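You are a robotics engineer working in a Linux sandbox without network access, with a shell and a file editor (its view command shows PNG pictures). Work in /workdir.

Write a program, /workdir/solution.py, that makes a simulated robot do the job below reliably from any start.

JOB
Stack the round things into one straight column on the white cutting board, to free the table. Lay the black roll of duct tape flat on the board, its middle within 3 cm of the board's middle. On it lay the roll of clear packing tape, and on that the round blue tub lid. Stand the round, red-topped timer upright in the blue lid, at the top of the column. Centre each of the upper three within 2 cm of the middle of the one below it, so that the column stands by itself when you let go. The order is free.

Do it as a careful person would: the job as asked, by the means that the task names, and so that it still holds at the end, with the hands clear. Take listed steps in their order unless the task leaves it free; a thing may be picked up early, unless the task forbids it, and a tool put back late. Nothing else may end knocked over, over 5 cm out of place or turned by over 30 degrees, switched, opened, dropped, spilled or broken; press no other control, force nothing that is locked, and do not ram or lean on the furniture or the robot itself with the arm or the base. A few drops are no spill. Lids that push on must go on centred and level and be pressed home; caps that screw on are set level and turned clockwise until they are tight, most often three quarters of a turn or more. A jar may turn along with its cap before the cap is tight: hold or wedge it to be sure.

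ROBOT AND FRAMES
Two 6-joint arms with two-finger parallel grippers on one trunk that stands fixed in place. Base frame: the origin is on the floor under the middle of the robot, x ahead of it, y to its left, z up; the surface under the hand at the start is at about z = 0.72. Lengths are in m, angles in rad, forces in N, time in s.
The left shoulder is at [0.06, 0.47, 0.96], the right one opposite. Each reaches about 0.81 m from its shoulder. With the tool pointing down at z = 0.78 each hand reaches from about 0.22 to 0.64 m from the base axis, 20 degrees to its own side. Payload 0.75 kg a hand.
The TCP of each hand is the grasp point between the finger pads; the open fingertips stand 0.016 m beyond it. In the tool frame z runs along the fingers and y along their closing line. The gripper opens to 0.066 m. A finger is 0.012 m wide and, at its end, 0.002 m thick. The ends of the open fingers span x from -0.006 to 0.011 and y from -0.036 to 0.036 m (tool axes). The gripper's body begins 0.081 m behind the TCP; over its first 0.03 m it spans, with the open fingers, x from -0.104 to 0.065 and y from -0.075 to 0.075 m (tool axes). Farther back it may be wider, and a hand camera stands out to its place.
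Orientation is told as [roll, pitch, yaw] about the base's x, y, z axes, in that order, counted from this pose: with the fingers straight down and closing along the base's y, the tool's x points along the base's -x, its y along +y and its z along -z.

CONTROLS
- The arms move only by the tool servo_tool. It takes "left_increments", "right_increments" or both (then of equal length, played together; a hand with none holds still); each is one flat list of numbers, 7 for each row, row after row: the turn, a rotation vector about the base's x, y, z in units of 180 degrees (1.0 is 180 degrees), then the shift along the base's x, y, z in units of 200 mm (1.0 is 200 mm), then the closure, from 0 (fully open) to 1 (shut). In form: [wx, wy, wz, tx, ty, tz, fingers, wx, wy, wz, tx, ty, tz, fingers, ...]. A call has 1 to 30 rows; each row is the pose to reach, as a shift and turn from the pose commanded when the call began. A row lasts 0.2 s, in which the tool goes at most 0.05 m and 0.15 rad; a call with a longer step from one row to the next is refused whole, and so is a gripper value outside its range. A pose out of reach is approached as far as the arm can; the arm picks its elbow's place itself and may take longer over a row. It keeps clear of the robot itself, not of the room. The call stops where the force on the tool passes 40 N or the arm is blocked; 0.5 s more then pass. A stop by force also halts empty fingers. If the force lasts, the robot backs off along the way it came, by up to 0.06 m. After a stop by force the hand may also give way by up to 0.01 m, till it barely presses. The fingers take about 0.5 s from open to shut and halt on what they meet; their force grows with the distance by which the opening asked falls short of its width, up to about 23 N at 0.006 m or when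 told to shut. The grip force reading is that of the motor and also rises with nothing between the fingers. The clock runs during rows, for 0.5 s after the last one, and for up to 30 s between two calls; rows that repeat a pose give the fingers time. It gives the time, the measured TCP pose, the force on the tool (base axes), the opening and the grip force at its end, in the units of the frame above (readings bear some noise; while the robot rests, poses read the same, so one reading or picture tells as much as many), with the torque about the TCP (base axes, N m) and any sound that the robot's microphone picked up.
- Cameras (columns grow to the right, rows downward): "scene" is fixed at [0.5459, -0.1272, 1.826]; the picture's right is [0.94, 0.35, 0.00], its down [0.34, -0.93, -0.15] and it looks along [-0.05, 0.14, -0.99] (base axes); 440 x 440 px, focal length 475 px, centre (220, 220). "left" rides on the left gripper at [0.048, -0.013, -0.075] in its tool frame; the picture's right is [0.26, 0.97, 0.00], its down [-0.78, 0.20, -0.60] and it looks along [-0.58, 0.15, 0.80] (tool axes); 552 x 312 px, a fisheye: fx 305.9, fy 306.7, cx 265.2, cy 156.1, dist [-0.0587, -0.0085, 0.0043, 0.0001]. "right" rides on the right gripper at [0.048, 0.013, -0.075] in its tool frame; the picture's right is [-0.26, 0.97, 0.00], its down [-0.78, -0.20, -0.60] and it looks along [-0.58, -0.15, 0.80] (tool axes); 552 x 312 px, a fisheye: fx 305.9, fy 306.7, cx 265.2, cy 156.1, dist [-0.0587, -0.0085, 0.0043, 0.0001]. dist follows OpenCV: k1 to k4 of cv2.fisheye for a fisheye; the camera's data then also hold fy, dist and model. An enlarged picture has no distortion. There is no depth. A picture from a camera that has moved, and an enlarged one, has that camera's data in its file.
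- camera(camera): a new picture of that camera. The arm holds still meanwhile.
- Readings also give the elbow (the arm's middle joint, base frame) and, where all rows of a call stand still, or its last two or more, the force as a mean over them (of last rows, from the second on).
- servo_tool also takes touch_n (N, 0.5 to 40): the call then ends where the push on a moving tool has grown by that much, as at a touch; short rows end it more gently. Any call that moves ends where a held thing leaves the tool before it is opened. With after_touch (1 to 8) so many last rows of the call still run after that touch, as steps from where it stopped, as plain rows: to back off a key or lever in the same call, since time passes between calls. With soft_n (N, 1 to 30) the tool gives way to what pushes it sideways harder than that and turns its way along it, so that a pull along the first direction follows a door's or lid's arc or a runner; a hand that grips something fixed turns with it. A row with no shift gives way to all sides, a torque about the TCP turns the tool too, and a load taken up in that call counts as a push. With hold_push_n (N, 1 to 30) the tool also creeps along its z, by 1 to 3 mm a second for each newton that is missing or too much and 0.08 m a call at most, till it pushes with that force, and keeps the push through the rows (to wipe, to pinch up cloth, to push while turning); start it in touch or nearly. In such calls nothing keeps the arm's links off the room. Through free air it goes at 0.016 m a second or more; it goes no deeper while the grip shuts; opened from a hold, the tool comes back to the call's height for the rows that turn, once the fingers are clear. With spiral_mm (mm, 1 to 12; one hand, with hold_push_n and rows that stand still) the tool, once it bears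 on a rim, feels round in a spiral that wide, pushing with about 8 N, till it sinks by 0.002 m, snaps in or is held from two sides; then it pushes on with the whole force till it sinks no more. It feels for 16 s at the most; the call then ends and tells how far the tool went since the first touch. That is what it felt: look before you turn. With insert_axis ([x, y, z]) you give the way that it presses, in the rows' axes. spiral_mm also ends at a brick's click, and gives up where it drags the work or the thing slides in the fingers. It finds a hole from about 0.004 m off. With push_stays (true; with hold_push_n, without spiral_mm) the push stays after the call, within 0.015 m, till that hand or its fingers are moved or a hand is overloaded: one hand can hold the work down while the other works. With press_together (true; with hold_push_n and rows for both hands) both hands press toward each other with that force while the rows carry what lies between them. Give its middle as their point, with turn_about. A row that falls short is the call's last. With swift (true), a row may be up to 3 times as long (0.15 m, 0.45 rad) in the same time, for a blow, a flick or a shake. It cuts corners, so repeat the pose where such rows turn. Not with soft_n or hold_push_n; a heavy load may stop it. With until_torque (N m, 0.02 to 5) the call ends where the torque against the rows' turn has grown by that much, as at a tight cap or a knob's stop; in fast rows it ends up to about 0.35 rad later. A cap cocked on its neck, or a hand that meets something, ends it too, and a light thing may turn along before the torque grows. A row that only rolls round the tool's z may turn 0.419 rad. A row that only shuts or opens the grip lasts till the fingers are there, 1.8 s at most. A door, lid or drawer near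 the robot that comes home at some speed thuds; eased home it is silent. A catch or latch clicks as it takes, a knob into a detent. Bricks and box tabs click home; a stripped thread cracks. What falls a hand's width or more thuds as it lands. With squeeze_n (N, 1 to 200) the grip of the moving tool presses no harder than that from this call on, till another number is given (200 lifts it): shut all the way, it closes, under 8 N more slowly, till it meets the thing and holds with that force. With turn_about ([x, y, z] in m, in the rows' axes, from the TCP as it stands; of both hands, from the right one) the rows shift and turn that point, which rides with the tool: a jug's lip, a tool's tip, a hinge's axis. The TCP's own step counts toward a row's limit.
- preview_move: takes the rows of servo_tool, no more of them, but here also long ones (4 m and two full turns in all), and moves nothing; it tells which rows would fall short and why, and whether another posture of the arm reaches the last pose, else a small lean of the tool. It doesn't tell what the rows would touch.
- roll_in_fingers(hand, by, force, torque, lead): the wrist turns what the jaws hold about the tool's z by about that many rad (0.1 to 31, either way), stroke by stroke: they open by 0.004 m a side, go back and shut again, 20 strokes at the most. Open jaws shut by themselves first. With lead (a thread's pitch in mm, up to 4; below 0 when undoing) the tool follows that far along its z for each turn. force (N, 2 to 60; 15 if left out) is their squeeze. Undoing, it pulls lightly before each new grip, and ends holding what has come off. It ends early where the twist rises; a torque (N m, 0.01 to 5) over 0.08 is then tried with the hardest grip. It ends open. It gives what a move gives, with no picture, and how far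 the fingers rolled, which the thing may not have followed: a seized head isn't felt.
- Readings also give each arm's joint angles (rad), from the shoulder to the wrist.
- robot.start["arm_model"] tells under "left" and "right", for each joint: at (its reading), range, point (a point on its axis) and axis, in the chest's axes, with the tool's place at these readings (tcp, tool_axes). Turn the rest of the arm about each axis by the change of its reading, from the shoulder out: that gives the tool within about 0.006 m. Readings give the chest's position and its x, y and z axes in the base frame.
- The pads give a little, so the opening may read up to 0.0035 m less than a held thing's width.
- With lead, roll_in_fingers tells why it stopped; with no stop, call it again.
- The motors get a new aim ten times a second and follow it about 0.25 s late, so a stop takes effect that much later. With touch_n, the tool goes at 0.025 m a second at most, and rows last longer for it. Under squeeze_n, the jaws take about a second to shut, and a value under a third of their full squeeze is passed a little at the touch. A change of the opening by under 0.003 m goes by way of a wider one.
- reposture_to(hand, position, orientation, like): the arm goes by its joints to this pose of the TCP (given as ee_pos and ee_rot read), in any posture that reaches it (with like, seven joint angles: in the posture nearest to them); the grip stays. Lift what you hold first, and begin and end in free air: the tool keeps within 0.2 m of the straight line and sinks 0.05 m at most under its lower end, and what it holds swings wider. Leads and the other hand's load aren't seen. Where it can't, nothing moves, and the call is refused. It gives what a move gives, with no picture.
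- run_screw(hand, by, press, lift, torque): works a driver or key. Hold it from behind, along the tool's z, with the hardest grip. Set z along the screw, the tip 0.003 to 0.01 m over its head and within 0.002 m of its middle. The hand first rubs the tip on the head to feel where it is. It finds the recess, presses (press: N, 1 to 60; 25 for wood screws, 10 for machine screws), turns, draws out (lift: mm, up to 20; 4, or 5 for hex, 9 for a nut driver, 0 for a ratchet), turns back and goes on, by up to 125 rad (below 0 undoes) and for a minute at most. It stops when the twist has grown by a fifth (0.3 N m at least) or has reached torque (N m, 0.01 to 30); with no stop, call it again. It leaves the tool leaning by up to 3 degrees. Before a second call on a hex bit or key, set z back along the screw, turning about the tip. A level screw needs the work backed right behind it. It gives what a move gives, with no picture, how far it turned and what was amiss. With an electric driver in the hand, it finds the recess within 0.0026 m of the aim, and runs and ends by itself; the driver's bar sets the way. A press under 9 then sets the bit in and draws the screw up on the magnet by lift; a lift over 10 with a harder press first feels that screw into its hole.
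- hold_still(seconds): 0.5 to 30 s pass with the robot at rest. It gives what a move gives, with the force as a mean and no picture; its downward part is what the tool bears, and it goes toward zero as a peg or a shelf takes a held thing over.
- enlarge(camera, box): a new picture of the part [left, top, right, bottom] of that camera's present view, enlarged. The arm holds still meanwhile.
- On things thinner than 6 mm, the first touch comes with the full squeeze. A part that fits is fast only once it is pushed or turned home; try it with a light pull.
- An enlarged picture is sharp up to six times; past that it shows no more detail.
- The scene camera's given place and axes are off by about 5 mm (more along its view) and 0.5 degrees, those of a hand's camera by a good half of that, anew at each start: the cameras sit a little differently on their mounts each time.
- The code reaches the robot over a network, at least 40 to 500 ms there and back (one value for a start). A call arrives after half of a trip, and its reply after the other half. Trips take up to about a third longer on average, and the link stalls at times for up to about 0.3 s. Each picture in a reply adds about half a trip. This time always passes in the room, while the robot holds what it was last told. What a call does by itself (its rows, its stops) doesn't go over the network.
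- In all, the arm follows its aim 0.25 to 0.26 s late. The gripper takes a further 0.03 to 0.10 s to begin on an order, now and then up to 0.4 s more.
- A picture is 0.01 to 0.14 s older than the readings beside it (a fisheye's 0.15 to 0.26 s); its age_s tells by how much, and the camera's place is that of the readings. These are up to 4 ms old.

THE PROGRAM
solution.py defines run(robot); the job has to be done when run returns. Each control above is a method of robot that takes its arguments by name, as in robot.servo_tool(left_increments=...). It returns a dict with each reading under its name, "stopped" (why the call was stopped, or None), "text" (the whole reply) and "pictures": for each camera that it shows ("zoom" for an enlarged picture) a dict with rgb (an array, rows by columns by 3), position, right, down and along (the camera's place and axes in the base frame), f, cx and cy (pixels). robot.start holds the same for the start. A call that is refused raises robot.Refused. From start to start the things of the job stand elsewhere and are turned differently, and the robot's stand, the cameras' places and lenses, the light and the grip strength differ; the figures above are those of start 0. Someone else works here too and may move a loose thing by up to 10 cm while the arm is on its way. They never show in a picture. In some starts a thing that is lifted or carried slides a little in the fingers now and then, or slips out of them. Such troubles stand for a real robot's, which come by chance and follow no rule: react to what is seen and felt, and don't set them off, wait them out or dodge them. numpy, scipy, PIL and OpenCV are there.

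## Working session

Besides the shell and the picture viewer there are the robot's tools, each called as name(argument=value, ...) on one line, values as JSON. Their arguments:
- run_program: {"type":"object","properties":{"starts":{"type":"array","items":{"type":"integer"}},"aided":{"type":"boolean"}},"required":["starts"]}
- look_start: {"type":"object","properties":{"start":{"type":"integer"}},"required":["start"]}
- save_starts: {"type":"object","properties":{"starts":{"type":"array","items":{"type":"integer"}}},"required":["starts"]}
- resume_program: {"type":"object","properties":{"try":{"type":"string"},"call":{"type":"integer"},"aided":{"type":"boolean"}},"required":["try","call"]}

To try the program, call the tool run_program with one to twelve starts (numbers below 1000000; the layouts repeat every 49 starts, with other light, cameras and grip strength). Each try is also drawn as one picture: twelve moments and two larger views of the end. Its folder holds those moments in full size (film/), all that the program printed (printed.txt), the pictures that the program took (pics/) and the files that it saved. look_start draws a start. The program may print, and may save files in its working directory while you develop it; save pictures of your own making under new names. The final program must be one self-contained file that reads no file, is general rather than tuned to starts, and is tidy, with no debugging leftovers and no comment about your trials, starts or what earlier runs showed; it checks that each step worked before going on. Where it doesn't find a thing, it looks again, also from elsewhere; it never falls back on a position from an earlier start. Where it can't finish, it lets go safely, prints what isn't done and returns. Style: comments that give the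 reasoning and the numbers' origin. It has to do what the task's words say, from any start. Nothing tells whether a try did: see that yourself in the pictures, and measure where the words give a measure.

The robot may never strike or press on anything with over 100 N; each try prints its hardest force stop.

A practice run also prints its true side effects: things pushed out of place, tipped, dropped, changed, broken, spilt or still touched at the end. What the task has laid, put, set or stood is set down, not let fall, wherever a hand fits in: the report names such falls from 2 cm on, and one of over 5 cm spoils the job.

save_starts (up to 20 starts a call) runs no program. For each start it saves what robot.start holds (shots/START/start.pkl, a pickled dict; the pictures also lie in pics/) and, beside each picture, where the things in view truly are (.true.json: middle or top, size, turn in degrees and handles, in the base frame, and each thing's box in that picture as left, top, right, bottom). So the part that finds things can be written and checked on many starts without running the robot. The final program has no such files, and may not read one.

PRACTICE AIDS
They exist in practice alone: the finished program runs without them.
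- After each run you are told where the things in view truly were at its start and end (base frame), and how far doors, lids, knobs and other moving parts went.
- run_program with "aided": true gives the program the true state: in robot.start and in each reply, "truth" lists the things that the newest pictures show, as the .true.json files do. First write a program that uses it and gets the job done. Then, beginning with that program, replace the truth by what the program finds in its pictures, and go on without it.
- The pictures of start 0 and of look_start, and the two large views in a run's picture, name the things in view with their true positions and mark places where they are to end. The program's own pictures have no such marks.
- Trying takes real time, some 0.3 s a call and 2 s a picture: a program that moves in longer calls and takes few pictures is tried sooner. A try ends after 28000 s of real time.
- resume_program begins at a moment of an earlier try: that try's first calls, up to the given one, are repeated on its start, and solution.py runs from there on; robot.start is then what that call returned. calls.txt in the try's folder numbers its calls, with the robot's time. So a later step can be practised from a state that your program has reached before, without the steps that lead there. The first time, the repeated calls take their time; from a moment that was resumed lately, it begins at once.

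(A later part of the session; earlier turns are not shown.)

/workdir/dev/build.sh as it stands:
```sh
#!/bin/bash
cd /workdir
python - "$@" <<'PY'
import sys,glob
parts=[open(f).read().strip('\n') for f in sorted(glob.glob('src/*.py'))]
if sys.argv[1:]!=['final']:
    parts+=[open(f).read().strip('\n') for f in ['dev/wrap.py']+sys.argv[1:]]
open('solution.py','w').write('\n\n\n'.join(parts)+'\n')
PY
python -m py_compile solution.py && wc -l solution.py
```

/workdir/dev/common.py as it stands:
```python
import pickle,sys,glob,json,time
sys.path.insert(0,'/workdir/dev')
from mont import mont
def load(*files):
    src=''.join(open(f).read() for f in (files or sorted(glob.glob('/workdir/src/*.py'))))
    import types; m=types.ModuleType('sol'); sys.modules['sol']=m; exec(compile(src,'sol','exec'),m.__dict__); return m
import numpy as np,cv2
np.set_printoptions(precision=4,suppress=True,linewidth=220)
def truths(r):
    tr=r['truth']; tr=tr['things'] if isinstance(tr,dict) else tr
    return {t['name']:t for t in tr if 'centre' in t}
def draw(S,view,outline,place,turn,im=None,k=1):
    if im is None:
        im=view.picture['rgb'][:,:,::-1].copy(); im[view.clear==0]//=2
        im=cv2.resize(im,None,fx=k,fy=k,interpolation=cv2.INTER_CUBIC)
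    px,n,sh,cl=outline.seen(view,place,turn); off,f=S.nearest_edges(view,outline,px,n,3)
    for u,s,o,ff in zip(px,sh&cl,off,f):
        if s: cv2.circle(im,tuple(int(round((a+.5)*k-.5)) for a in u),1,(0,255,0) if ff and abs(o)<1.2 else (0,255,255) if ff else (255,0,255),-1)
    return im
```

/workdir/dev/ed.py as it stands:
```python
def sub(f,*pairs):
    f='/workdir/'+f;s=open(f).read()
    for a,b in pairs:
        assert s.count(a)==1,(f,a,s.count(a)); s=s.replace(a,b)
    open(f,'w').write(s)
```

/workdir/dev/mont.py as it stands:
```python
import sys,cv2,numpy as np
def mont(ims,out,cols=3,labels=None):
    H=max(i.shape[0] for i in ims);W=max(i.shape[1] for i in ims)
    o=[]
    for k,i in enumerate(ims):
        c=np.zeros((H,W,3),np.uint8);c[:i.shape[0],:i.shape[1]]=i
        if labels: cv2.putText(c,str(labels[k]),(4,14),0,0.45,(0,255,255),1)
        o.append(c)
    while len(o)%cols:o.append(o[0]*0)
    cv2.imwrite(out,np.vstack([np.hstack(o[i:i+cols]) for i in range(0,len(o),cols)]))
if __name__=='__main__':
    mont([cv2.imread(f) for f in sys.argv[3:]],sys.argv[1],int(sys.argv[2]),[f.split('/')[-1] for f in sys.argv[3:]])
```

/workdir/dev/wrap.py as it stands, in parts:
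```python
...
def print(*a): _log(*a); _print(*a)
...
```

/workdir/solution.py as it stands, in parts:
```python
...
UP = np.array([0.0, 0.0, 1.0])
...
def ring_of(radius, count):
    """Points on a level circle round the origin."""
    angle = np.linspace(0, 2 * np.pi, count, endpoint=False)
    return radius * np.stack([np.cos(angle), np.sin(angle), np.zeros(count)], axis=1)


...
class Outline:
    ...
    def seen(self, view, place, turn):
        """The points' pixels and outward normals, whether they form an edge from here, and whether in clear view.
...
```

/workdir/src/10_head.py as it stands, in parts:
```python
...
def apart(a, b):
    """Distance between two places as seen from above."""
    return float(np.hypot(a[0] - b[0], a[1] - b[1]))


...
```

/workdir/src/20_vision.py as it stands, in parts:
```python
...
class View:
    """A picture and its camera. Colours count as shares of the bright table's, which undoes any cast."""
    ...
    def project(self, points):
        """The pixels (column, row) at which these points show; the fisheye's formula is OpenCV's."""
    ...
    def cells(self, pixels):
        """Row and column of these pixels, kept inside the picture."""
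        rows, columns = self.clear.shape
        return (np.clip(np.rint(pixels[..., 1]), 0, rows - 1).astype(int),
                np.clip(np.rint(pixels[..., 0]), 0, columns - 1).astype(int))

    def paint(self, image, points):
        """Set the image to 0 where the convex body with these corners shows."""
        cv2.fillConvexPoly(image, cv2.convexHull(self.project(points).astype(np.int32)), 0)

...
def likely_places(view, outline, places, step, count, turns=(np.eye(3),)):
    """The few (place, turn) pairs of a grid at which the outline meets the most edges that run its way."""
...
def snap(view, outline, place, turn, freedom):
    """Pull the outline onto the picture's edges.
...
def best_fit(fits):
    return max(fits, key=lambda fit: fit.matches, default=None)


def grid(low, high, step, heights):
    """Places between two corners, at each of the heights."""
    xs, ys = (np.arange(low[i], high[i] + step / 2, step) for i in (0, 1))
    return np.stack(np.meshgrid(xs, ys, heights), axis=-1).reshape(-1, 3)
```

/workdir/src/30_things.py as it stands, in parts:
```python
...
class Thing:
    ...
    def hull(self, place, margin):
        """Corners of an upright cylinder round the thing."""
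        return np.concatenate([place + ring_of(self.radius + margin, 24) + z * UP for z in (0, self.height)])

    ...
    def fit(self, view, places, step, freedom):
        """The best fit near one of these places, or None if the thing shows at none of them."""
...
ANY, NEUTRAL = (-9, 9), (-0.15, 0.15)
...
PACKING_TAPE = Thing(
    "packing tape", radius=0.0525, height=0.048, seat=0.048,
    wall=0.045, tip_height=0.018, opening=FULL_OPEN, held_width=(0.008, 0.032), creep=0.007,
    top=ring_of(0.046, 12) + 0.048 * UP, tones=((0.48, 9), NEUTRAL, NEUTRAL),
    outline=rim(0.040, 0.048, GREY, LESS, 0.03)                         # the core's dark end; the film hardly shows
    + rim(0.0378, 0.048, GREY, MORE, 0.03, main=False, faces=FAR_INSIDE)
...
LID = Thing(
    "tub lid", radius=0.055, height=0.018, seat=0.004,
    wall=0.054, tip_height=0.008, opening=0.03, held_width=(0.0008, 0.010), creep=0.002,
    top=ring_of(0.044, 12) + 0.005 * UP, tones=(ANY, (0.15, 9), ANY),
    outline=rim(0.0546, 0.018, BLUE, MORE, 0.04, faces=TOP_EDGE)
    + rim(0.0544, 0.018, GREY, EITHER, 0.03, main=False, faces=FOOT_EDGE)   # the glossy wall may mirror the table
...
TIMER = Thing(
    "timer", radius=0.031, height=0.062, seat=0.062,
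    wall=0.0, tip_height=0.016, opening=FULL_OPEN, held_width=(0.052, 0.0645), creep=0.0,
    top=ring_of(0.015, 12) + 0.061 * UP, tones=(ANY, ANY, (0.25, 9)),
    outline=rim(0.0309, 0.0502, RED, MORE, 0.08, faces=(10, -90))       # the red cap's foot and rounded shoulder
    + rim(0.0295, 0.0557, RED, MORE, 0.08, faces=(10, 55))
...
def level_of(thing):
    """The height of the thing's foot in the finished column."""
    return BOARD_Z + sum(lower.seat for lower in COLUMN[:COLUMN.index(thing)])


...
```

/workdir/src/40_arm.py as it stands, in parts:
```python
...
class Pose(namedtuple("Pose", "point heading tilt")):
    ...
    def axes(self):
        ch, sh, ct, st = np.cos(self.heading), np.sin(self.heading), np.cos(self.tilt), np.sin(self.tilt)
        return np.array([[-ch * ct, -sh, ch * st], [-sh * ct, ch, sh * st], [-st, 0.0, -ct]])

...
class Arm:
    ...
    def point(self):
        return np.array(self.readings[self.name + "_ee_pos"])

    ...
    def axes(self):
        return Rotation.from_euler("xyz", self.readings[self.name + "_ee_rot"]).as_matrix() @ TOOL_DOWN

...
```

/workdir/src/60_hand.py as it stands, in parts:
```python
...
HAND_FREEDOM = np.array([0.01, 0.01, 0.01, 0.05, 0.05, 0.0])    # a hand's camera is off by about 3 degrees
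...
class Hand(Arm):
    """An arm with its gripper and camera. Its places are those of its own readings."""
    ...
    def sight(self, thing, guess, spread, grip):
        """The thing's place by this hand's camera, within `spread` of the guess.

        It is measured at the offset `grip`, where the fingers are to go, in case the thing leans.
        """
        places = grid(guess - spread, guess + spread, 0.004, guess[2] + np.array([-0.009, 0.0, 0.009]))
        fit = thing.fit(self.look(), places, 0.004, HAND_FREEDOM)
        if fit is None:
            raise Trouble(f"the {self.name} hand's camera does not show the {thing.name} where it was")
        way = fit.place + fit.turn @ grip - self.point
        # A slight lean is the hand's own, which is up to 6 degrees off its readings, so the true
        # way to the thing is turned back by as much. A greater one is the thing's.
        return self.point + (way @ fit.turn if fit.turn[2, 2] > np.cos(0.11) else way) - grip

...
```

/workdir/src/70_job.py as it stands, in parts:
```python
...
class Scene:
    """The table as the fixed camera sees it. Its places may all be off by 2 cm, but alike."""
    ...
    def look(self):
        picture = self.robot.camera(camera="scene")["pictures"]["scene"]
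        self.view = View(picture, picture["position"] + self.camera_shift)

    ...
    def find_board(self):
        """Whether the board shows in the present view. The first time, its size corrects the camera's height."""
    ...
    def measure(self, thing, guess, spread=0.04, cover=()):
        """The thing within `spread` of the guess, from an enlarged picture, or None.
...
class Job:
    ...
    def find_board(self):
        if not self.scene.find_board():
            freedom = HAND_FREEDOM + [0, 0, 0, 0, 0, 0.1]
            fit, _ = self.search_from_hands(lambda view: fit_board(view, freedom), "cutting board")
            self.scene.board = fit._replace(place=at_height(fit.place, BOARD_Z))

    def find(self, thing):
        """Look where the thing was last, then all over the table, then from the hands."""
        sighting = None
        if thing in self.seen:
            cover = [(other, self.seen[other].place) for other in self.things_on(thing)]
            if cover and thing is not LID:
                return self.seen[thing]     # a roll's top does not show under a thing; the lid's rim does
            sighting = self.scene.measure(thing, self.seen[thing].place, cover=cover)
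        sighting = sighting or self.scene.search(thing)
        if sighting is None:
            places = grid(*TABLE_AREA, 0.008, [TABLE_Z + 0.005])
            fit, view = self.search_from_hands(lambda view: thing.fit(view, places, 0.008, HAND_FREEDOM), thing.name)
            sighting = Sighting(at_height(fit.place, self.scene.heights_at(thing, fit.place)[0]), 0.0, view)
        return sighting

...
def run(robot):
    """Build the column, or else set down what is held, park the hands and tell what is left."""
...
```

View /workdir/dev/a.png

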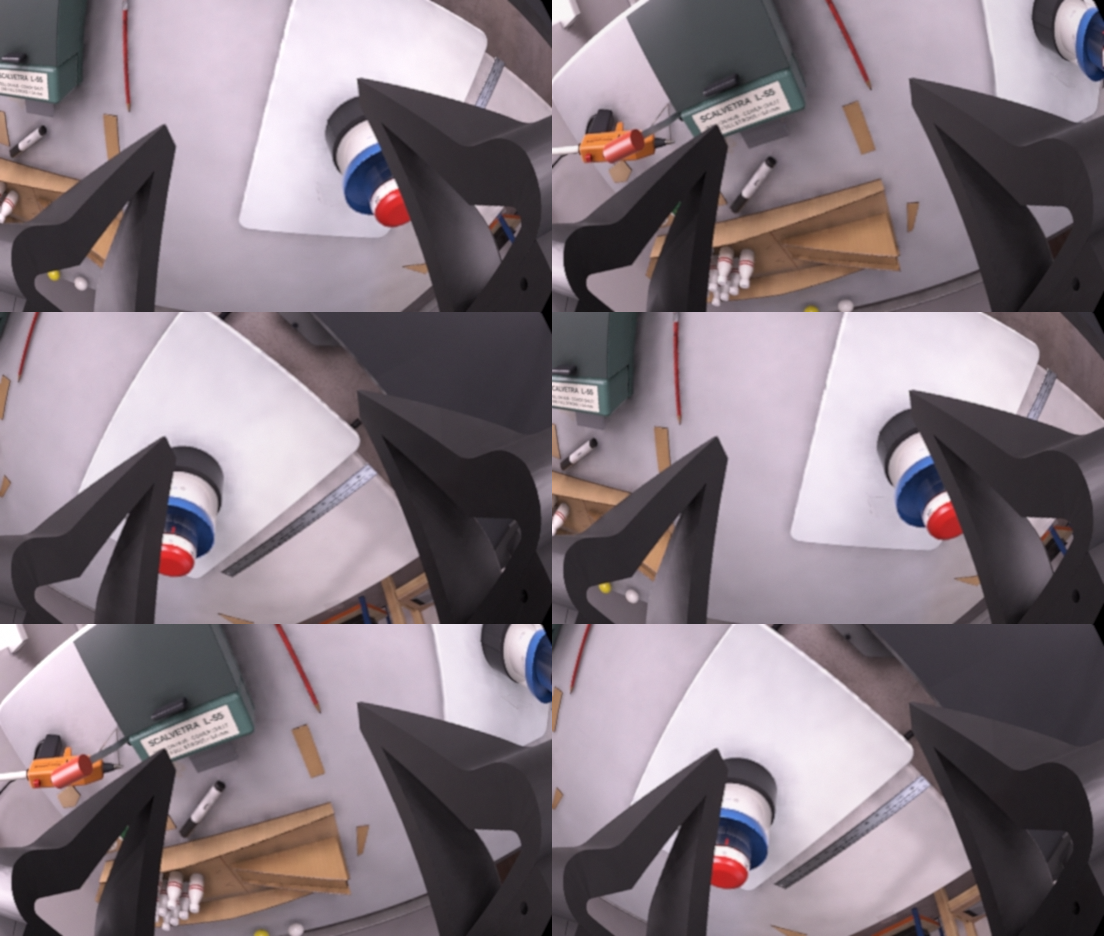

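```bash
cd /workdir && cat dev/margins.py; ls runs | sed 's/_.*//' | sort | uniq -c | tr '\n' ' '; ls runs/*/pics.pkl | wc -l; ls shots | wc -l; du -sh runs
```

```text
# margins of the fits on stored pictures: python margins.py 012 013 ...
from common import *
from multiprocessing import Pool
S=load()
NAMES = {'duct tape': 'duct tape', 'packing tape': 'packing tape roll', 'tub lid': 'tub lid', 'timer': 'kitchen timer'}
def one(run):
    start,P=pickle.load(open(run+'/pics.pkl','rb')); T={}; out=[]; done=set()
    for n,k,held,r in P:
        if r.get('truth'): T.update(truths(r))
        if k!='enlarge': continue
        v=S.View(r['pictures']['zoom'])
        for t in S.COLUMN:
            tr=T.get(NAMES[t.name])
            if not tr: continue
            c=np.array(tr['centre']); foot=c-[0,0,tr['size'][2]/2]
            px=v.project(foot+t.height*S.UP); h,w=v.clear.shape
            if np.hypot(px[0]-w/2,px[1]-h/2)>0.2*w: continue
            if any(S.apart(np.array(o['centre']),c)<0.05 and o['centre'][2]>c[2]+0.005 for nm,o in T.items() if nm in NAMES.values()): continue
            if abs(foot[2]-S.level_of(t))>0.004 and foot[2]>0.735: continue
            key=(t.name,*np.round(c,2))
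            if key in done: continue
            done.add(key)
            places=S.grid(foot-0.04,foot+0.04,0.003,[foot[2]])
            fits=[S.snap(v,t.outline,*s,np.array([0.01,0.01,0.01,0.03,0.03,0])) for s in S.likely_places(v,t.outline,places,0.003,2)]
            f=S.best_fit(fits)
            cells=v.cells(v.project(f.place+t.top)); tones=np.moveaxis(v.tones,0,2)[cells]
            out.append((run[-12:].split('start')[-1],n,t.name,f.support,bool(t.has_colour(v,f.place)),np.percentile(tones,35,axis=0),np.percentile(tones,65,axis=0)))
    return out
if __name__=='__main__':
    runs=[r for a in sys.argv[1:] for r in sorted(glob.glob(f'/workdir/runs/{a}_*'))]
    with Pool(2) as p: res=sum(p.map(one,runs),[])
    for t in S.COLUMN:
        R=[r for r in res if r[2]==t.name]; print(t.name,len(R),t.tones)
        print('  support',[(r[0],r[1],round(r[3],2)) for r in sorted(R,key=lambda r:r[3])[:5]],'no colour',[(r[0],r[1]) for r in R if not r[4]])
        for i,nm in enumerate(('grey','blue','red')):
            print('  ',nm,'low',[(r[0],round(float(r[5][i]),2)) for r in sorted(R,key=lambda r:r[5][i])[:3]],'high',[(r[0],round(float(r[6][i]),2)) for r in sorted(R,key=lambda r:-r[6][i])[:3]])
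      1 003       1 004       3 005       8 006       2 007       3 008       8 009       8 010       6 011      12 012      10 013      12 014      12 023       1 024       6 025      10 026 80
199
4.4G	runs
```

```bash
cd /workdir && cat > dev/margins_cov.py <<'E'
from common import *
from multiprocessing import Pool
S=load()
def one(run):
    try: start,P=pickle.load(open(run+'/pics.pkl','rb'))
    except Exception: return []
    T={}; out=[]
    for item in P:
        n,k,r=item[0],item[1],item[-1]
        if r.get('truth'): T.update(truths(r))
        if k!='enlarge' or 'tub lid' not in T or 'kitchen timer' not in T: continue
        lid=np.array(T['tub lid']['centre'])-[0,0,.009]; tim=np.array(T['kitchen timer']['centre'])-[0,0,T['kitchen timer']['size'][2]/2]
        if S.apart(lid,tim)>0.03 or abs(lid[2]-S.level_of(S.LID))>.004 or abs(tim[2]-lid[2])>.01: continue
        v=S.View(r['pictures']['zoom']); fr=np.array([0.01,0.01,0.01,0.03,0.03,0])
        ft=S.TIMER.fit(v,S.grid(tim-.04,tim+.04,.003,[tim[2]]),.003,fr)
        if ft is None: out.append((run[-14:],n,'no timer')); continue
        v.paint(v.clear,S.TIMER.hull(ft.place,.003))
        f=S.best_fit([S.snap(v,S.LID.outline,*s,fr) for s in S.likely_places(v,S.LID.outline,S.grid(lid-.04,lid+.04,.003,[lid[2]]),.003,2)])
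        c=v.cells(v.project(f.place+S.LID.top)); cl=v.clear[c]>0; b=np.sort(v.tones[1][c][cl])[::-1]
        out=[(run.split('/')[-1],n,round(f.support,2),round(f.in_view,2),round(float(b[int(0.6*len(b))]),3),round(float(b.min()),3),round(float(np.median(v.tones[0][c][cl])),2),round(ft.support,2))]
    return out
if __name__=='__main__':
    runs=sorted(r for r in glob.glob('/workdir/runs/0*') if int(r.split('/')[-1][:3])>=8)
    with Pool(2) as p: res=sum(p.map(one,runs),[])
    print(len(res),[r for r in res if len(r)<4]); res=[r for r in res if len(r)>3]
    print('lowest blue'); [print('  ',r) for r in sorted(res,key=lambda r:r[4])[:10]]
    print('lowest support'); [print('  ',r) for r in sorted(res,key=lambda r:r[2])[:6]]
    print('lowest in view',[r[3] for r in sorted(res,key=lambda r:r[3])[:6]])
E
cd dev && time python margins_cov.py && time python margins.py 012 013 014 023 025 | cut -c1-250
```

```text
74 []
lowest blue
   ('013_start32', 226, np.float64(1.0), np.float64(1.0), 0.146, 0.128, 0.16, np.float64(1.0))
   ('023_start490003', 214, np.float64(1.0), np.float64(1.0), 0.147, 0.12, 0.15, np.float64(1.0))
   ('008_start0', 157, np.float64(1.0), np.float64(1.0), 0.152, 0.109, 0.14, np.float64(1.0))
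   ('014_start940', 207, np.float64(0.97), np.float64(1.0), 0.16, 0.124, 0.19, np.float64(1.0))
   ('014_start840', 167, np.float64(0.97), np.float64(1.0), 0.166, 0.14, 0.2, np.float64(1.0))
   ('014_start990', 240, np.float64(1.0), np.float64(1.0), 0.168, 0.132, 0.19, np.float64(1.0))
   ('011_start8', 186, np.float64(1.0), np.float64(1.0), 0.174, 0.119, 0.18, np.float64(1.0))
   ('010_start14', 236, np.float64(1.0), np.float64(1.0), 0.175, 0.129, 0.16, np.float64(1.0))
   ('010_start8', 177, np.float64(1.0), np.float64(1.0), 0.176, 0.127, 0.2, np.float64(1.0))
   ('013_start29', 231, np.float64(1.0), np.float64(1.0), 0.177, 0.113, 0.2, np.float64(1.0))
lowest support
   ('011_start54', 177, np.float64(0.83), np.float64(0.6), 0.214, 0.147, 0.24, np.float64(1.0))
   ('014_start740', 160, np.float64(0.87), np.float64(1.0), 0.211, 0.116, 0.17, np.float64(0.91))
   ('009_start13', 216, np.float64(0.91), np.float64(1.0), 0.238, 0.159, 0.22, np.float64(1.0))
   ('010_start9', 187, np.float64(0.94), np.float64(1.0), 0.236, 0.138, 0.17, np.float64(0.95))
   ('025_start1100', 181, np.float64(0.94), np.float64(1.0), 0.226, 0.173, 0.21, np.float64(1.0))
   ('012_start15', 226, np.float64(0.97), np.float64(1.0), 0.191, 0.163, 0.19, np.float64(1.0))
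lowest in view [np.float64(0.59), np.float64(0.6), np.float64(0.6), np.float64(0.63), np.float64(0.63), np.float64(0.67)]
duct tape 137 ((0, 0.68), (-0.15, 0.15), (-0.15, 0.15))
  support [('990', 46, np.float64(0.9)), ('34', 41, np.float64(0.91)), ('16', 40, np.float64(0.92)), ('25', 48, np.float64(0.93)), ('32', 41, np.float64(0.95))] no colour []
   grey low [('49028', 0.17), ('49028', 0.17), ('4925', 0.18)] high [('490033', 0.4), ('21', 0.39), ('990', 0.39)]
   blue low [('940', -0.03), ('9818', -0.02), ('9818', -0.02)] high [('49028', 0.06), ('49028', 0.06), ('4909', 0.04)]
   red low [('49028', -0.01), ('49028', -0.01), ('49028', -0.01)] high [('9818', 0.02), ('27', 0.02), ('27', 0.02)]
packing tape 140 ((0.48, 9), (-0.15, 0.15), (-0.15, 0.15))
  support [('18', 132, np.float64(0.86)), ('540', 82, np.float64(0.86)), ('26', 80, np.float64(0.91)), ('29', 89, np.float64(0.95)), ('35', 136, np.float64(0.95))] no colour []
   grey low [('34', 0.61), ('35', 0.62), ('940', 0.64)] high [('21', 1.61), ('21', 1.49), ('4916', 1.37)]
   blue low [('740', -0.07), ('36', -0.06), ('49025', -0.05)] high [('49028', 0.01), ('890', 0.01), ('49028', 0.01)]
   red low [('4916', -0.02), ('490003', -0.02), ('4916', -0.02)] high [('36', 0.06), ('27', 0.04), ('740', 0.03)]
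tub lid 109 ((-9, 9), (0.15, 9), (-9, 9))
  support [('4920', 5, np.float64(0.9)), ('490003', 5, np.float64(0.9)), ('29', 5, np.float64(0.9)), ('4925', 5, np.float64(0.9)), ('32', 5, np.float64(0.91))] no colour []
   grey low [('4925', 0.19), ('490003', 0.2), ('49028', 0.23)] high [('27', 0.6), ('9827', 0.58), ('9827', 0.58)]
   blue low [('35', 0.26), ('20', 0.27), ('4925', 0.27)] high [('31', 0.51), ('36', 0.47), ('490003', 0.47)]
   red low [('31', -0.21), ('36', -0.17), ('36', -0.17)] high [('9818', -0.07), ('890', -0.07), ('4925', -0.07)]
timer 107 ((-9, 9), (-9, 9), (0.25, 9))
  support [('4909', 188, np.float64(0.86)), ('49028', 4, np.float64(0.91)), ('49028', 4, np.float64(0.91)), ('740', 159, np.float64(0.93)), ('18', 4, np.float64(0.95))] no colour []
   grey low [('49028', 0.28), ('49028', 0.28), ('4925', 0.29)] high [('27', 0.74), ('26', 0.68), ('20', 0.68)]
   blue low [('36', -0.85), ('36', -0.8), ('490003', -0.8)] high [('890', -0.36), ('890', -0.39), ('1262', -0.42)]
   red low [('4925', 0.42), ('890', 0.43), ('1262', 0.45)] high [('36', 0.84), ('4916', 0.81), ('490003', 0.8)]
real	1m6.359s
user	1m42.340s
sys	0m19.077s

real	1m33.349s
user	2m41.757s
sys	0m9.874s
```

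save_starts(starts=[45])

```text
shots/45: start.pkl, pics/000_scene.true.json, pics/000_right.true.json, pics/000_left.true.json
```

```bash
cd /workdir && cat > dev/lid45b.py <<'E'
from common import *
S=load()
def pic(d,n):
    p=json.load(open(f'{d}/pics/{n}.json')); p['rgb']=cv2.imread(f'{d}/pics/{n}.png')[:,:,::-1].copy()
    for k in ('position','right','down','along'): p[k]=np.array(p[k])
    return p
d='/workdir/runs/026_start45'
class R:
    start=pickle.load(open('/workdir/shots/45/start.pkl','rb'))
    def camera(s,camera): return {'pictures':{camera:s.p}}
r=R(); H={n:S.Hand(r,n,dict(r.start),[]) for n in ('left','right')}
places=S.grid(*S.TABLE_AREA,0.008,[S.TABLE_Z+0.005]); ims=[]
for n in ('220_left','222_left','224_left','228_right','230_right','232_right','248_right','250_right','252_right'):
    r.p=pic(d,n); v=H[n[4:]].look(); f=S.LID.fit(v,places,0.008,S.HAND_FREEDOM)
    print(n,f and (f.place,round(f.support,2),round(f.in_view,2),f.matches,np.degrees(np.arccos(f.turn[2,2])).round(1)))
    if f: ims.append(draw(S,v,S.LID.outline,f.place,f.turn,k=2))
cv2.imwrite('/workdir/dev/a.png',np.vstack(ims[-2:]))
E
sleep 5; cd dev && python lid45b.py; cat margins_hand.py | head -50
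```

```text
220_left None
222_left None
224_left None
228_right None
230_right None
232_right None
248_right None
250_right None
252_right (array([ 0.6074, -0.0596,  0.7196]), np.float64(0.73), np.float64(0.71), np.int64(24), np.float64(3.7))
from common import *
from multiprocessing import Pool
S=load()
NAMES = {'duct tape': 'duct tape', 'packing tape': 'packing tape roll', 'tub lid': 'tub lid', 'timer': 'kitchen timer'}
class R: pass
def one(run):
    start,P=pickle.load(open(run+'/pics.pkl','rb')); T={}; out=[]
    rb=R(); rb.start=start; rd=dict(start); H={c:S.Hand(rb,c,rd,[]) for c in ('left','right')}
    for n,k,held,r in P:
        if r.get('truth'): T.update(truths(r))
        if k!='camera' or held: continue
        c=list(r['pictures'])[0]
        if c=='scene': continue
        h=H[c]; rb.camera=lambda camera: r; p=r['pictures'][c]
        ax=np.array([p[k] for k in ("right","down","along")]).T@h.camera_axes
        rd[c+'_ee_pos']=p['position']-ax@h.camera_place; rd[c+'_ee_rot']=S.Rotation.from_matrix(ax@S.TOOL_DOWN).as_euler('xyz')
        v=h.look()
        ds={t:np.linalg.norm(np.array(T[NAMES[t.name]]['centre'])-(h.point+0.05*h.axes[:,2])) for t in S.COLUMN if NAMES[t.name] in T}
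        t=min(ds,key=ds.get)
        if ds[t]>0.13: continue
        tr=T[NAMES[t.name]]; foot=np.array(tr['centre'])-[0,0,tr['size'][2]/2]
        near=h.point[2]-foot[2]<t.height+0.06
        places=S.grid(foot-0.02,foot+0.02,0.004,foot[2]+np.array([-0.009,0,0.009]))
        fits=[S.snap(v,t.outline,*s,S.HAND_FREEDOM) for s in S.likely_places(v,t.outline,places,0.004,3)]
        f=S.best_fit(fits)
        if f is None: continue
        cells=v.cells(v.project(f.place+t.top)); tones=np.moveaxis(v.tones,0,2)[cells][v.clear[cells]>0]
        if not len(tones): tones=np.full((1,3),np.nan)
        side=np.sign(((h.point-foot)@S.about_z(h.pose.heading))[1])*h.side
        out.append((run.split('start')[-1],n,t.name,round(float(f.support),2),bool(t.has_colour(v,f.place)),np.percentile(tones,35,axis=0),np.percentile(tones,65,axis=0),round(float(f.in_view),2),round(float(h.pose.tilt),2),int(side),bool(near),float(S.apart(f.place,foot))))
    return out
if __name__=='__main__':
    runs=[r for a in sys.argv[1:] for r in sorted(glob.glob(f'/workdir/runs/{a}_*'))]
    with Pool(2) as p: res=sum(p.map(one,runs),[])
    pickle.dump(res,open('/tmp/mh.pkl','wb'))
    for t in S.COLUMN:
        R=[r for r in res if r[2]==t.name]; print(t.name,len(R),t.tones)
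        print('  support',[(r[0],r[1],r[3],r[7],r[8]) for r in sorted(R,key=lambda r:r[3])[:6]],'no colour',[(r[0],r[1]) for r in R if not r[4]])
        print('  in view',[(r[0],r[1],r[7],r[8],r[9]) for r in sorted(R,key=lambda r:r[7])[:8]])
        R=[r for r in R if r[3]>0.7 and not np.isnan(r[5][0])]
        for i,nm in enumerate(('grey','blue','red')):
            print('  ',nm,'low',[(r[0],round(float(r[5][i]),2)) for r in sorted(R,key=lambda r:r[5][i])[:3]],'high',[(r[0],round(float(r[6][i]),2)) for r in sorted(R,key=lambda r:-r[6][i])[:3]])
```

View /workdir/dev/a.png

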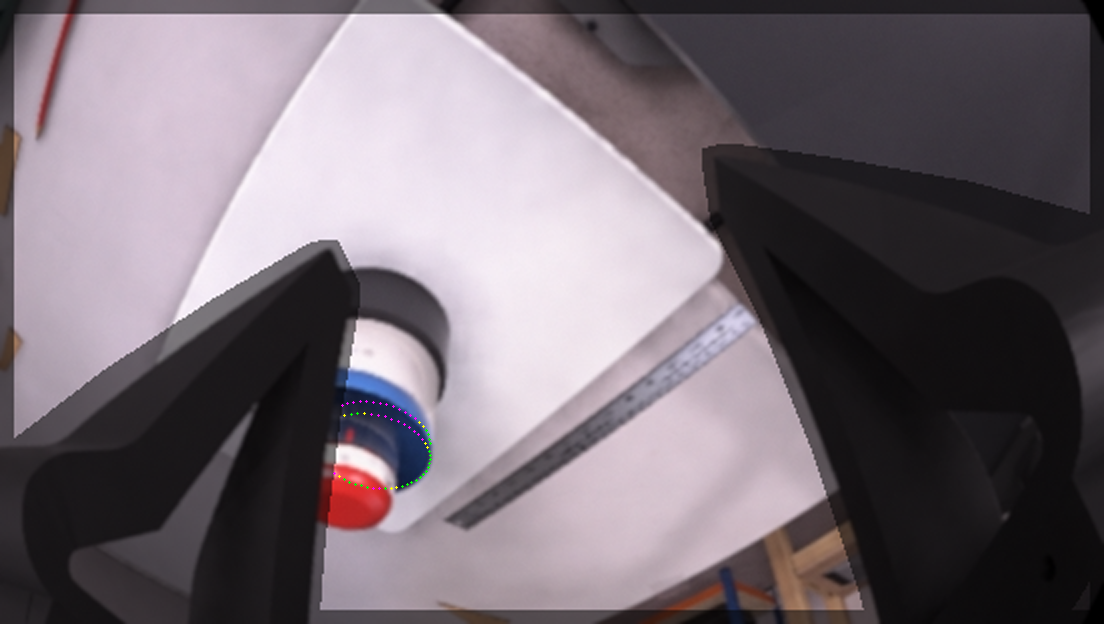

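```bash
cd /workdir && for s in 42 43 47; do echo $s; ls runs/026_start$s/pics | grep png | tr '\n' ' '; echo; done; python - <<'E'
import cv2,numpy as np,glob
rows=[]
for s in (42,43,47):
    f=sorted(glob.glob(f'runs/026_start{s}/pics/*_scene.png'))[1:]
    ims=[cv2.putText(cv2.resize(cv2.imread(x),(260,260)),f'{s}:{x.split("/")[-1][:3]}',(4,16),0,.5,(0,255,255),1) for x in f][:6]
    ims+=[np.zeros((260,260,3),np.uint8)]*(6-len(ims)); rows.append(np.hstack(ims))
cv2.imwrite('dev/a.png',np.vstack(rows))
E
```

```text
42
000_left.png 000_right.png 000_scene.png 004_scene.png 005_zoom.png 006_zoom.png 008_zoom.png 010_zoom.png 013_left.png 019_left.png 027_left.png 031_left.png 033_left.png 056_scene.png 057_zoom.png 058_zoom.png 059_zoom.png 060_zoom.png 063_left.png 069_left.png 072_scene.png 073_zoom.png 074_zoom.png 075_zoom.png 076_zoom.png 079_left.png 083_left.png 092_left.png 095_left.png 098_left.png 115_scene.png 116_zoom.png 117_zoom.png 118_zoom.png 119_zoom.png 122_right.png 127_right.png 135_right.png 138_zoom.png 139_right.png 142_zoom.png 143_right.png 161_scene.png 162_zoom.png 163_zoom.png 164_zoom.png 166_right.png 168_right.png 178_right.png 182_zoom.png 183_right.png 186_zoom.png 187_right.png 206_scene.png 207_zoom.png 208_zoom.png 210_right.png 212_right.png 220_right.png 222_zoom.png 223_right.png 225_zoom.png 226_right.png 242_scene.png 243_zoom.png 244_zoom.png 
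43
000_left.png 000_right.png 000_scene.png 005_scene.png 006_zoom.png 007_zoom.png 009_zoom.png 010_zoom.png 014_left.png 016_left.png 027_left.png 032_left.png 035_left.png 054_scene.png 055_zoom.png 056_zoom.png 057_zoom.png 058_zoom.png 061_left.png 067_left.png 070_scene.png 071_zoom.png 072_zoom.png 073_zoom.png 074_zoom.png 076_zoom.png 079_left.png 081_left.png 089_left.png 091_zoom.png 092_left.png 095_zoom.png 096_left.png 113_scene.png 114_zoom.png 115_zoom.png 116_zoom.png 118_right.png 121_right.png 131_right.png 133_zoom.png 135_right.png 138_zoom.png 139_right.png 162_scene.png 163_zoom.png 164_zoom.png 166_right.png 169_right.png 176_right.png 180_zoom.png 181_right.png 185_zoom.png 186_right.png 202_scene.png 203_zoom.png 204_zoom.png 
47
000_left.png 000_right.png 000_scene.png 005_scene.png 006_zoom.png 007_zoom.png 009_zoom.png 011_zoom.png 014_left.png 019_left.png 027_left.png 031_left.png 034_left.png 051_scene.png 052_zoom.png 053_zoom.png 054_zoom.png 055_zoom.png 059_left.png 061_left.png 071_left.png 073_zoom.png 075_left.png 077_zoom.png 078_left.png 096_scene.png 097_zoom.png 098_zoom.png 099_zoom.png 102_right.png 107_right.png 112_right.png 119_right.png 124_zoom.png 125_right.png 128_zoom.png 130_right.png 148_scene.png 149_zoom.png 150_zoom.png 152_right.png 155_right.png 158_scene.png 159_zoom.png 160_zoom.png 161_zoom.png 163_right.png 168_right.png 172_right.png 174_zoom.png 175_right.png 179_zoom.png 180_right.png 194_scene.png 195_zoom.png 196_zoom.png 
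```

View /workdir/dev/a.png

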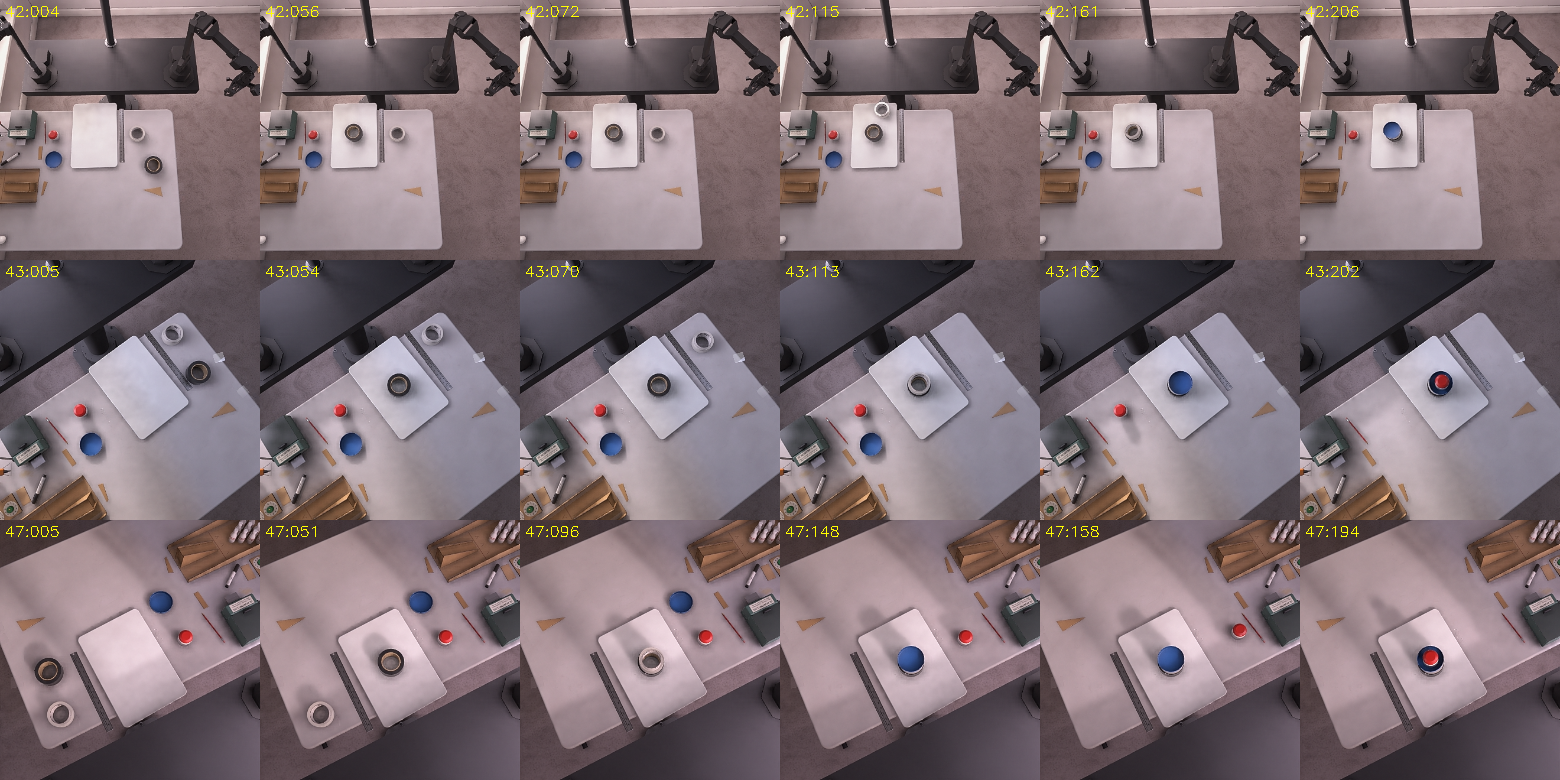

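```bash
cd /workdir && cat > dev/fp_test.py <<'E'
from common import *
from multiprocessing import Pool
S=load()
S.LID.tones=(S.ANY,(0.09,9),S.ANY)
NAMES = {'duct tape': 'duct tape', 'packing tape': 'packing tape roll', 'tub lid': 'tub lid', 'timer': 'kitchen timer'}
class R: pass
def one(run):
    start,P=pickle.load(open(run+'/pics.pkl','rb')); T={}; out=[]; rng=np.random.default_rng(len(P))
    rb=R(); rb.start=start; rd=dict(start); H={c:S.Hand(rb,c,rd,[]) for c in ('left','right')}
    for n,k,held,r in P:
        if r.get('truth'): T.update(truths(r))
        if k!='camera' or held: continue
        c=list(r['pictures'])[0]
        if c=='scene': continue
        h=H[c]; rb.camera=lambda camera: r; p=r['pictures'][c]
        ax=np.array([p[k] for k in ("right","down","along")]).T@h.camera_axes
        rd[c+'_ee_pos']=p['position']-ax@h.camera_place; rd[c+'_ee_rot']=S.Rotation.from_matrix(ax@S.TOOL_DOWN).as_euler('xyz')
        ds={t:np.linalg.norm(np.array(T[NAMES[t.name]]['centre'])-(h.point+0.05*h.axes[:,2])) for t in S.COLUMN if NAMES[t.name] in T}
        t=min(ds,key=ds.get)
        if ds[t]>0.13: continue
        tr=T[NAMES[t.name]]; foot=np.array(tr['centre'])-[0,0,tr['size'][2]/2]
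        near=h.point[2]-foot[2]<t.height+0.06; sp=0.016 if near else 0.04
        a=rng.uniform(0,6.3); g=foot+rng.uniform(0.05,0.1)*np.array([np.cos(a),np.sin(a),0])
        places=S.grid(g-sp,g+sp,0.004,g[2]+np.array([-0.009,0,0.009]))
        res=[]
        for k in (1,2):
            f=t.fit(h.look(k),places,0.004,S.HAND_FREEDOM)
            res.append(None if f is None else (round(S.apart(f.place,foot)*1000),round(float(f.support),2),round(float(f.in_view),2),int(f.matches)))
        out.append((run.split('start')[-1],n,t.name,bool(near),*res))
    return out
if __name__=='__main__':
    runs=[r for a in sys.argv[1:] for r in sorted(glob.glob(f'/workdir/runs/{a}_*'))]
    with Pool(2) as p: res=sum(p.map(one,runs),[])
    for t in S.COLUMN:
        for near in (False,True):
            R=[r for r in res if r[2]==t.name and r[3]==near]
            print(t.name,'near' if near else 'far',len(R),'false full',[(r[0],r[1],r[4]) for r in R if r[4] and r[4][0]>30],'false half',[(r[0],r[1],r[5]) for r in R if r[5] and r[5][0]>30])
E
cd dev && time python fp_test.py 014 023 025 | cut -c1-700
```

```text
duct tape far 50 false full [] false half []
duct tape near 64 false full [] false half []
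packing tape far 52 false full [('1159', 115, (113, 0.71, 0.55, 38))] false half []
packing tape near 60 false full [] false half []
tub lid far 33 false full [] false half []
tub lid near 40 false full [] false half [('790', 83, (46, 0.74, 0.68, 28))]
timer far 33 false full [] false half []
timer near 39 false full [] false half []
real	1m40.704s
user	2m59.534s
sys	0m12.572s
```

```bash
cd /workdir/dev && cat ed.py && python - <<'E'
from ed import sub
sub('src/30_things.py',
("""    top=ring_of(0.044, 12) + 0.005 * UP, tones=(ANY, (0.15, 9), ANY),
""","""    top=ring_of(0.044, 12) + 0.005 * UP, tones=(ANY, (0.09, 9), ANY),   # 0.4 lit, 0.13 in the timer's shade
"""))
sub('src/60_hand.py',
("""        fit = thing.fit(self.look(), places, 0.004, HAND_FREEDOM)
        if fit is None:
""","""        fit = thing.fit(self.look(), places, 0.004, HAND_FREEDOM)
        if fit is None and thing is PACKING_TAPE:   # its faint edges blur from near by; half the size sharpens them
            fit = thing.fit(self.look(shrink=2), places, 0.004, HAND_FREEDOM)
        if fit is None:
"""))
sub('src/70_job.py',
("""            if cover and thing is not LID:
                return self.seen[thing]     # a roll's top does not show under a thing; the lid's rim does
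            sighting = self.scene.measure(thing, self.seen[thing].place, cover=cover)
""","""            if thing is LID or not cover:   # a roll's top does not show under a thing; the lid's rim does
                sighting = self.scene.measure(thing, self.seen[thing].place, cover=cover)
            if cover:                       # what still bears another thing cannot be elsewhere
                return sighting or self.seen[thing]
"""))
E
cd .. && dev/build.sh final && python dev/lint.py; awk 'length>120' solution.py | wc -l; cd dev; python lid45.py | grep zoom | cut -c1-70; cat survey_all.py | head -50
```

```text
def sub(f,*pairs):
    f='/workdir/'+f;s=open(f).read()
    for a,b in pairs:
        assert s.count(a)==1,(f,a,s.count(a)); s=s.replace(a,b)
    open(f,'w').write(s)
1258 solution.py
unused __add__ 141
0
184_zoom [ 0.4637 -0.1204  0.8204] 1.0 1.0 True [0.45 0.43 0.41 0.41 0
217_zoom [ 0.4656 -0.1196  0.8221] 0.96875 1.0 True [ 0.34  0.14  0.11
237_zoom [ 0.4656 -0.1197  0.8222] 0.96875 1.0 True [ 0.34  0.14  0.11
325_zoom [ 0.4667 -0.1191  0.8222] 0.9375 1.0 True [ 0.33  0.16  0.22 
from common import *
import os
from multiprocessing import Pool
S=load()
NAMES = {'duct tape': 'duct tape', 'packing tape': 'packing tape roll', 'tub lid': 'tub lid', 'timer': 'kitchen timer'}
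class R: pass
def one(n):
    st=pickle.load(open(f'/workdir/shots/{n}/start.pkl','rb'))
    T={t['name']:t for t in json.load(open(f'/workdir/shots/{n}/pics/000_scene.true.json'))['things']  if 'centre' in t}
    out=dict(n=n)
    for c in ('scene','left','right'):
        rgb=st['pictures'][c]['rgb'].astype(np.float32); g=rgb.mean(2)
        p=np.percentile(rgb,85,axis=(0,1))
        d=g-cv2.GaussianBlur(g,(0,0),1.5)
        gx=np.abs(np.diff(g,axis=1)); g3=np.abs(g[:,4:]-g[:,:-4])
        out[c]=dict(p85=p.mean(),cast=(p[2]-p[0])/p.mean(),cast2=(p[1]-(p[0]+p[2])/2)/p.mean(),sat=(rgb.max(2)>=254).mean(),noise=np.median(np.abs(d))/p.mean(),sharp=np.percentile(gx,99.5)/np.percentile(g3,99.5))
    r=R(); r.start=st
    for c in ('left','right'):
        h=S.Hand(r,c,dict(st),[]); out[c]['shift']=np.linalg.norm(h.camera_shift)
    sc=S.Scene(r); sc.view=S.View(st['pictures']['scene'])
    ok=sc.find_board(); out['board']=ok
    if not ok:
        sc.board=S.Fit(np.array([.48,0,S.BOARD_Z]),np.eye(3),0,0,0)
    out['rank']={}; out['err']={}
    for t in S.COLUMN:
        if NAMES[t.name] not in T: out['rank'][t.name]=-2; continue
        tr=np.array(T[NAMES[t.name]]['centre'])
        places=S.grid(*S.TABLE_AREA,0.008,[S.TABLE_Z]); places=places[t.has_colour(sc.view,places)]
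        gs=S.likely_places(sc.view,t.outline,places,0.008,4)
        ds=[S.apart(p,tr) for p,_ in gs]
        out['rank'][t.name]=next((i for i,d in enumerate(ds) if d<0.05),-1); out['err'][t.name]=min(ds,default=9)
    return out
if __name__=='__main__':
    ns=sorted(int(x) for x in os.listdir('/workdir/shots') if x.isdigit())
    with Pool(2) as p: res=p.map(one,ns)
    pickle.dump(res,open('/tmp/survey_all.pkl','wb'))
```

```bash
cd /workdir/dev && time python survey_all.py && python - <<'E'
import pickle,collections
res=pickle.load(open('/tmp/survey_all.pkl','rb'))
for t in ('duct tape','packing tape','tub lid','timer'):
    print(t,dict(collections.Counter(r['rank'][t] for r in res)),[r['n'] for r in res if r['rank'][t]==-1])
print('board missed (arms in view)',sum(not r['board'] for r in res),'of',len(res))
E
```

```text
Still running in the background as job /tmp/bash_jobs.1000/4be6cf06f2c0 (pid 7863).
```

```bash
cd /workdir/dev && cat > margins_late.py <<'E'
from common import *
from multiprocessing import Pool
S=load()
NAMES = {'duct tape': 'duct tape', 'packing tape': 'packing tape roll', 'tub lid': 'tub lid', 'timer': 'kitchen timer'}
class R: pass
def one(run):
    start,P=pickle.load(open(run+'/pics.pkl','rb')); T={}; B=[]; M=[]; rb=R(); sc=S.Scene(rb); name=run.split('start')[-1]
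    for n,k,held,r in P:
        if r.get('truth'): T.update(truths(r))
        if k=='camera' and 'scene' in r['pictures']:
            rb.camera=lambda camera: r; sc.look(); ok=sc.find_board()
            B.append((name,n,ok,round(float(sc.board.support),2) if ok else 0,round(float(sc.board.in_view),2) if ok else 0,round(1000*S.apart(sc.board.place,T['cutting board']['centre'])) if ok else 0)); parked=True
        elif k=='camera': parked=False
        elif k=='enlarge' and parked:
            p=r['pictures']['zoom']; v=S.View(p,p['position']+sc.camera_shift)
            feet={t:np.array(T[NAMES[t.name]]['centre'])-[0,0,T[NAMES[t.name]]['size'][2]/2] for t in S.COLUMN if NAMES[t.name] in T}
            for t,foot in feet.items():
                if abs(foot[2]-S.level_of(t))>0.004: continue
                px=v.project(foot+t.height*S.UP); h,w=v.clear.shape
                if np.hypot(px[0]-w/2,px[1]-h/2)>0.2*w: continue
                cov=[o for o,f in feet.items() if S.apart(f,foot)<0.05 and f[2]>foot[2]+0.002]
                if cov and t is not S.LID: continue
                v=S.View(p,p['position']+sc.camera_shift)
                if cov:
                    ft=S.TIMER.fit(v,S.grid(feet[S.TIMER]-.04,feet[S.TIMER]+.04,.003,[feet[S.TIMER][2]]),.003,np.array([0.01,0.01,0.01,0.03,0.03,0]))
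                    v.paint(v.clear,S.TIMER.hull(ft.place,.003))
                f=t.fit(v,S.grid(foot-.04,foot+.04,.003,[foot[2]]),.003,np.array([0.01,0.01,0.01,0.03,0.03,0]))
                M.append((name,n,t.name+('*' if cov else ''),f and round(1000*(f.place[2]+t.height*(f.turn[2,2]-1)-S.level_of(t))),f and round(float(np.degrees(np.arccos(min(f.turn[2,2],1)))),1)))
    return B,M
if __name__=='__main__':
    runs=[r for a in sys.argv[1:] for r in sorted(glob.glob(f'/workdir/runs/{a}_*'))]
    with Pool(2) as p: res=p.map(one,runs)
    B=sum((r[0] for r in res),[]); M=sum((r[1] for r in res),[])
    print('board',len(B),'lowest support',sorted(B,key=lambda b:b[3])[:6],'\n in view',sorted(B,key=lambda b:b[4])[:3],'\n err',sorted(B,key=lambda b:-b[5])[:3])
    for t in sorted({m[2] for m in M}):
        X=[m for m in M if m[2]==t]; Y=[m for m in X if m[3] is not None]
        print(t,len(X),'missed',[m[:2] for m in X if m[3] is None],'dz',[(m[0],m[3]) for m in sorted(Y,key=lambda m:m[3])[:3]],[(m[0],m[3]) for m in sorted(Y,key=lambda m:-m[3])[:3]],'lean',[(m[0],m[4]) for m in sorted(Y,key=lambda m:-m[4])[:4]])
E
time python margins_late.py 012 013 014 023 025
```

```text
multiprocessing.pool.RemoteTraceback: 
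"""
Traceback (most recent call last):
  File "/workdir/dev/margins_late.py", line 12, in one
    B.append((name,n,ok,round(float(sc.board.support),2) if ok else 0,round(float(sc.board.in_view),2) if ok else 0,round(1000*S.apart(sc.board.place,T['cutting board']['centre'])) if ok else 0)); parked=True
                                                                                                                                                      ~^^^^^^^^^^^^^^^^^
KeyError: 'cutting board'
"""

The above exception was the direct cause of the following exception:

Traceback (most recent call last):
  File "/workdir/dev/margins_late.py", line 32, in <module>
    with Pool(2) as p: res=p.map(one,runs)
                           ~~~~~^^^^^^^^^^
KeyError: 'cutting board'

real	0m25.257s
user	0m21.761s
sys	0m1.948s
```

```bash
cd /workdir/dev && sed -i "s/T\['cutting board'\]\['centre'\])) if ok else 0/T['cutting board']['centre'])) if ok and 'cutting board' in T else 0/; s/T={}; B=\[\]/T=truths(start); B=[]/" margins_late.py && timeout 560 python margins_late.py 012 013 014 023 025; cat /tmp/bash_jobs.1000/4be6cf06f2c0/stdout /tmp/bash_jobs.1000/4be6cf06f2c0/stderr
```

```text
board 348 lowest support [('32', 37, True, 0.91, 1.0, 10), ('690', 28, True, 0.93, 1.0, 9), ('27', 39, True, 0.94, 1.0, 11), ('34', 37, True, 0.94, 1.0, 8), ('490018', 41, True, 0.94, 1.0, 16), ('16', 114, True, 0.96, 1.0, 21)] 
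 in view [('15', 3, True, 1.0, 1.0, 22), ('15', 40, True, 1.0, 1.0, 22), ('15', 73, True, 1.0, 1.0, 22)] 
 err [('4916', 34, True, 1.0, 1.0, 34), ('490', 3, True, 1.0, 1.0, 31), ('490', 41, True, 1.0, 1.0, 31)]
duct tape 115 missed [] dz [('24', -4), ('1100', -4), ('19', -2)] [('35', 6), ('35', 6), ('490', 6)] lean [('24', 7.0), ('1100', 6.1), ('33', 4.3), ('33', 4.3)]
packing tape 61 missed [] dz [('15', -4), ('19', -4), ('33', -4)] [('1040', 4), ('490003', 3), ('490018', 3)] lean [('23', 1.3), ('23', 1.2), ('30', 1.1), ('490', 1.0)]
timer 105 missed [] dz [('4909', -24), ('21', 3), ('21', 4)] [('490003', 14), ('15', 13), ('490003', 13)] lean [('36', 1.4), ('1240', 1.4), ('1040', 1.3), ('1240', 1.3)]
tub lid 60 missed [] dz [('17', -2), ('15', -1), ('16', -1)] [('29', 12), ('29', 12), ('4909', 12)] lean [('15', 4.4), ('940', 3.4), ('490003', 3.3), ('16', 3.0)]
tub lid* 105 missed [] dz [('990', -3), ('31', -2), ('990', -2)] [('29', 14), ('4909', 14), ('4909', 14)] lean [('23', 2.9), ('23', 2.9), ('31', 2.5), ('33', 2.5)]
duct tape {0: 200} []
packing tape {0: 165, 2: 1, 1: 27, -1: 7} [4915, 4916, 4949, 49006, 49009, 490001, 490024]
tub lid {0: 200} []
timer {0: 199, -2: 1} []
board missed (arms in view) 0 of 200

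real	12m0.105s
user	19m12.930s
sys	2m40.690s
```

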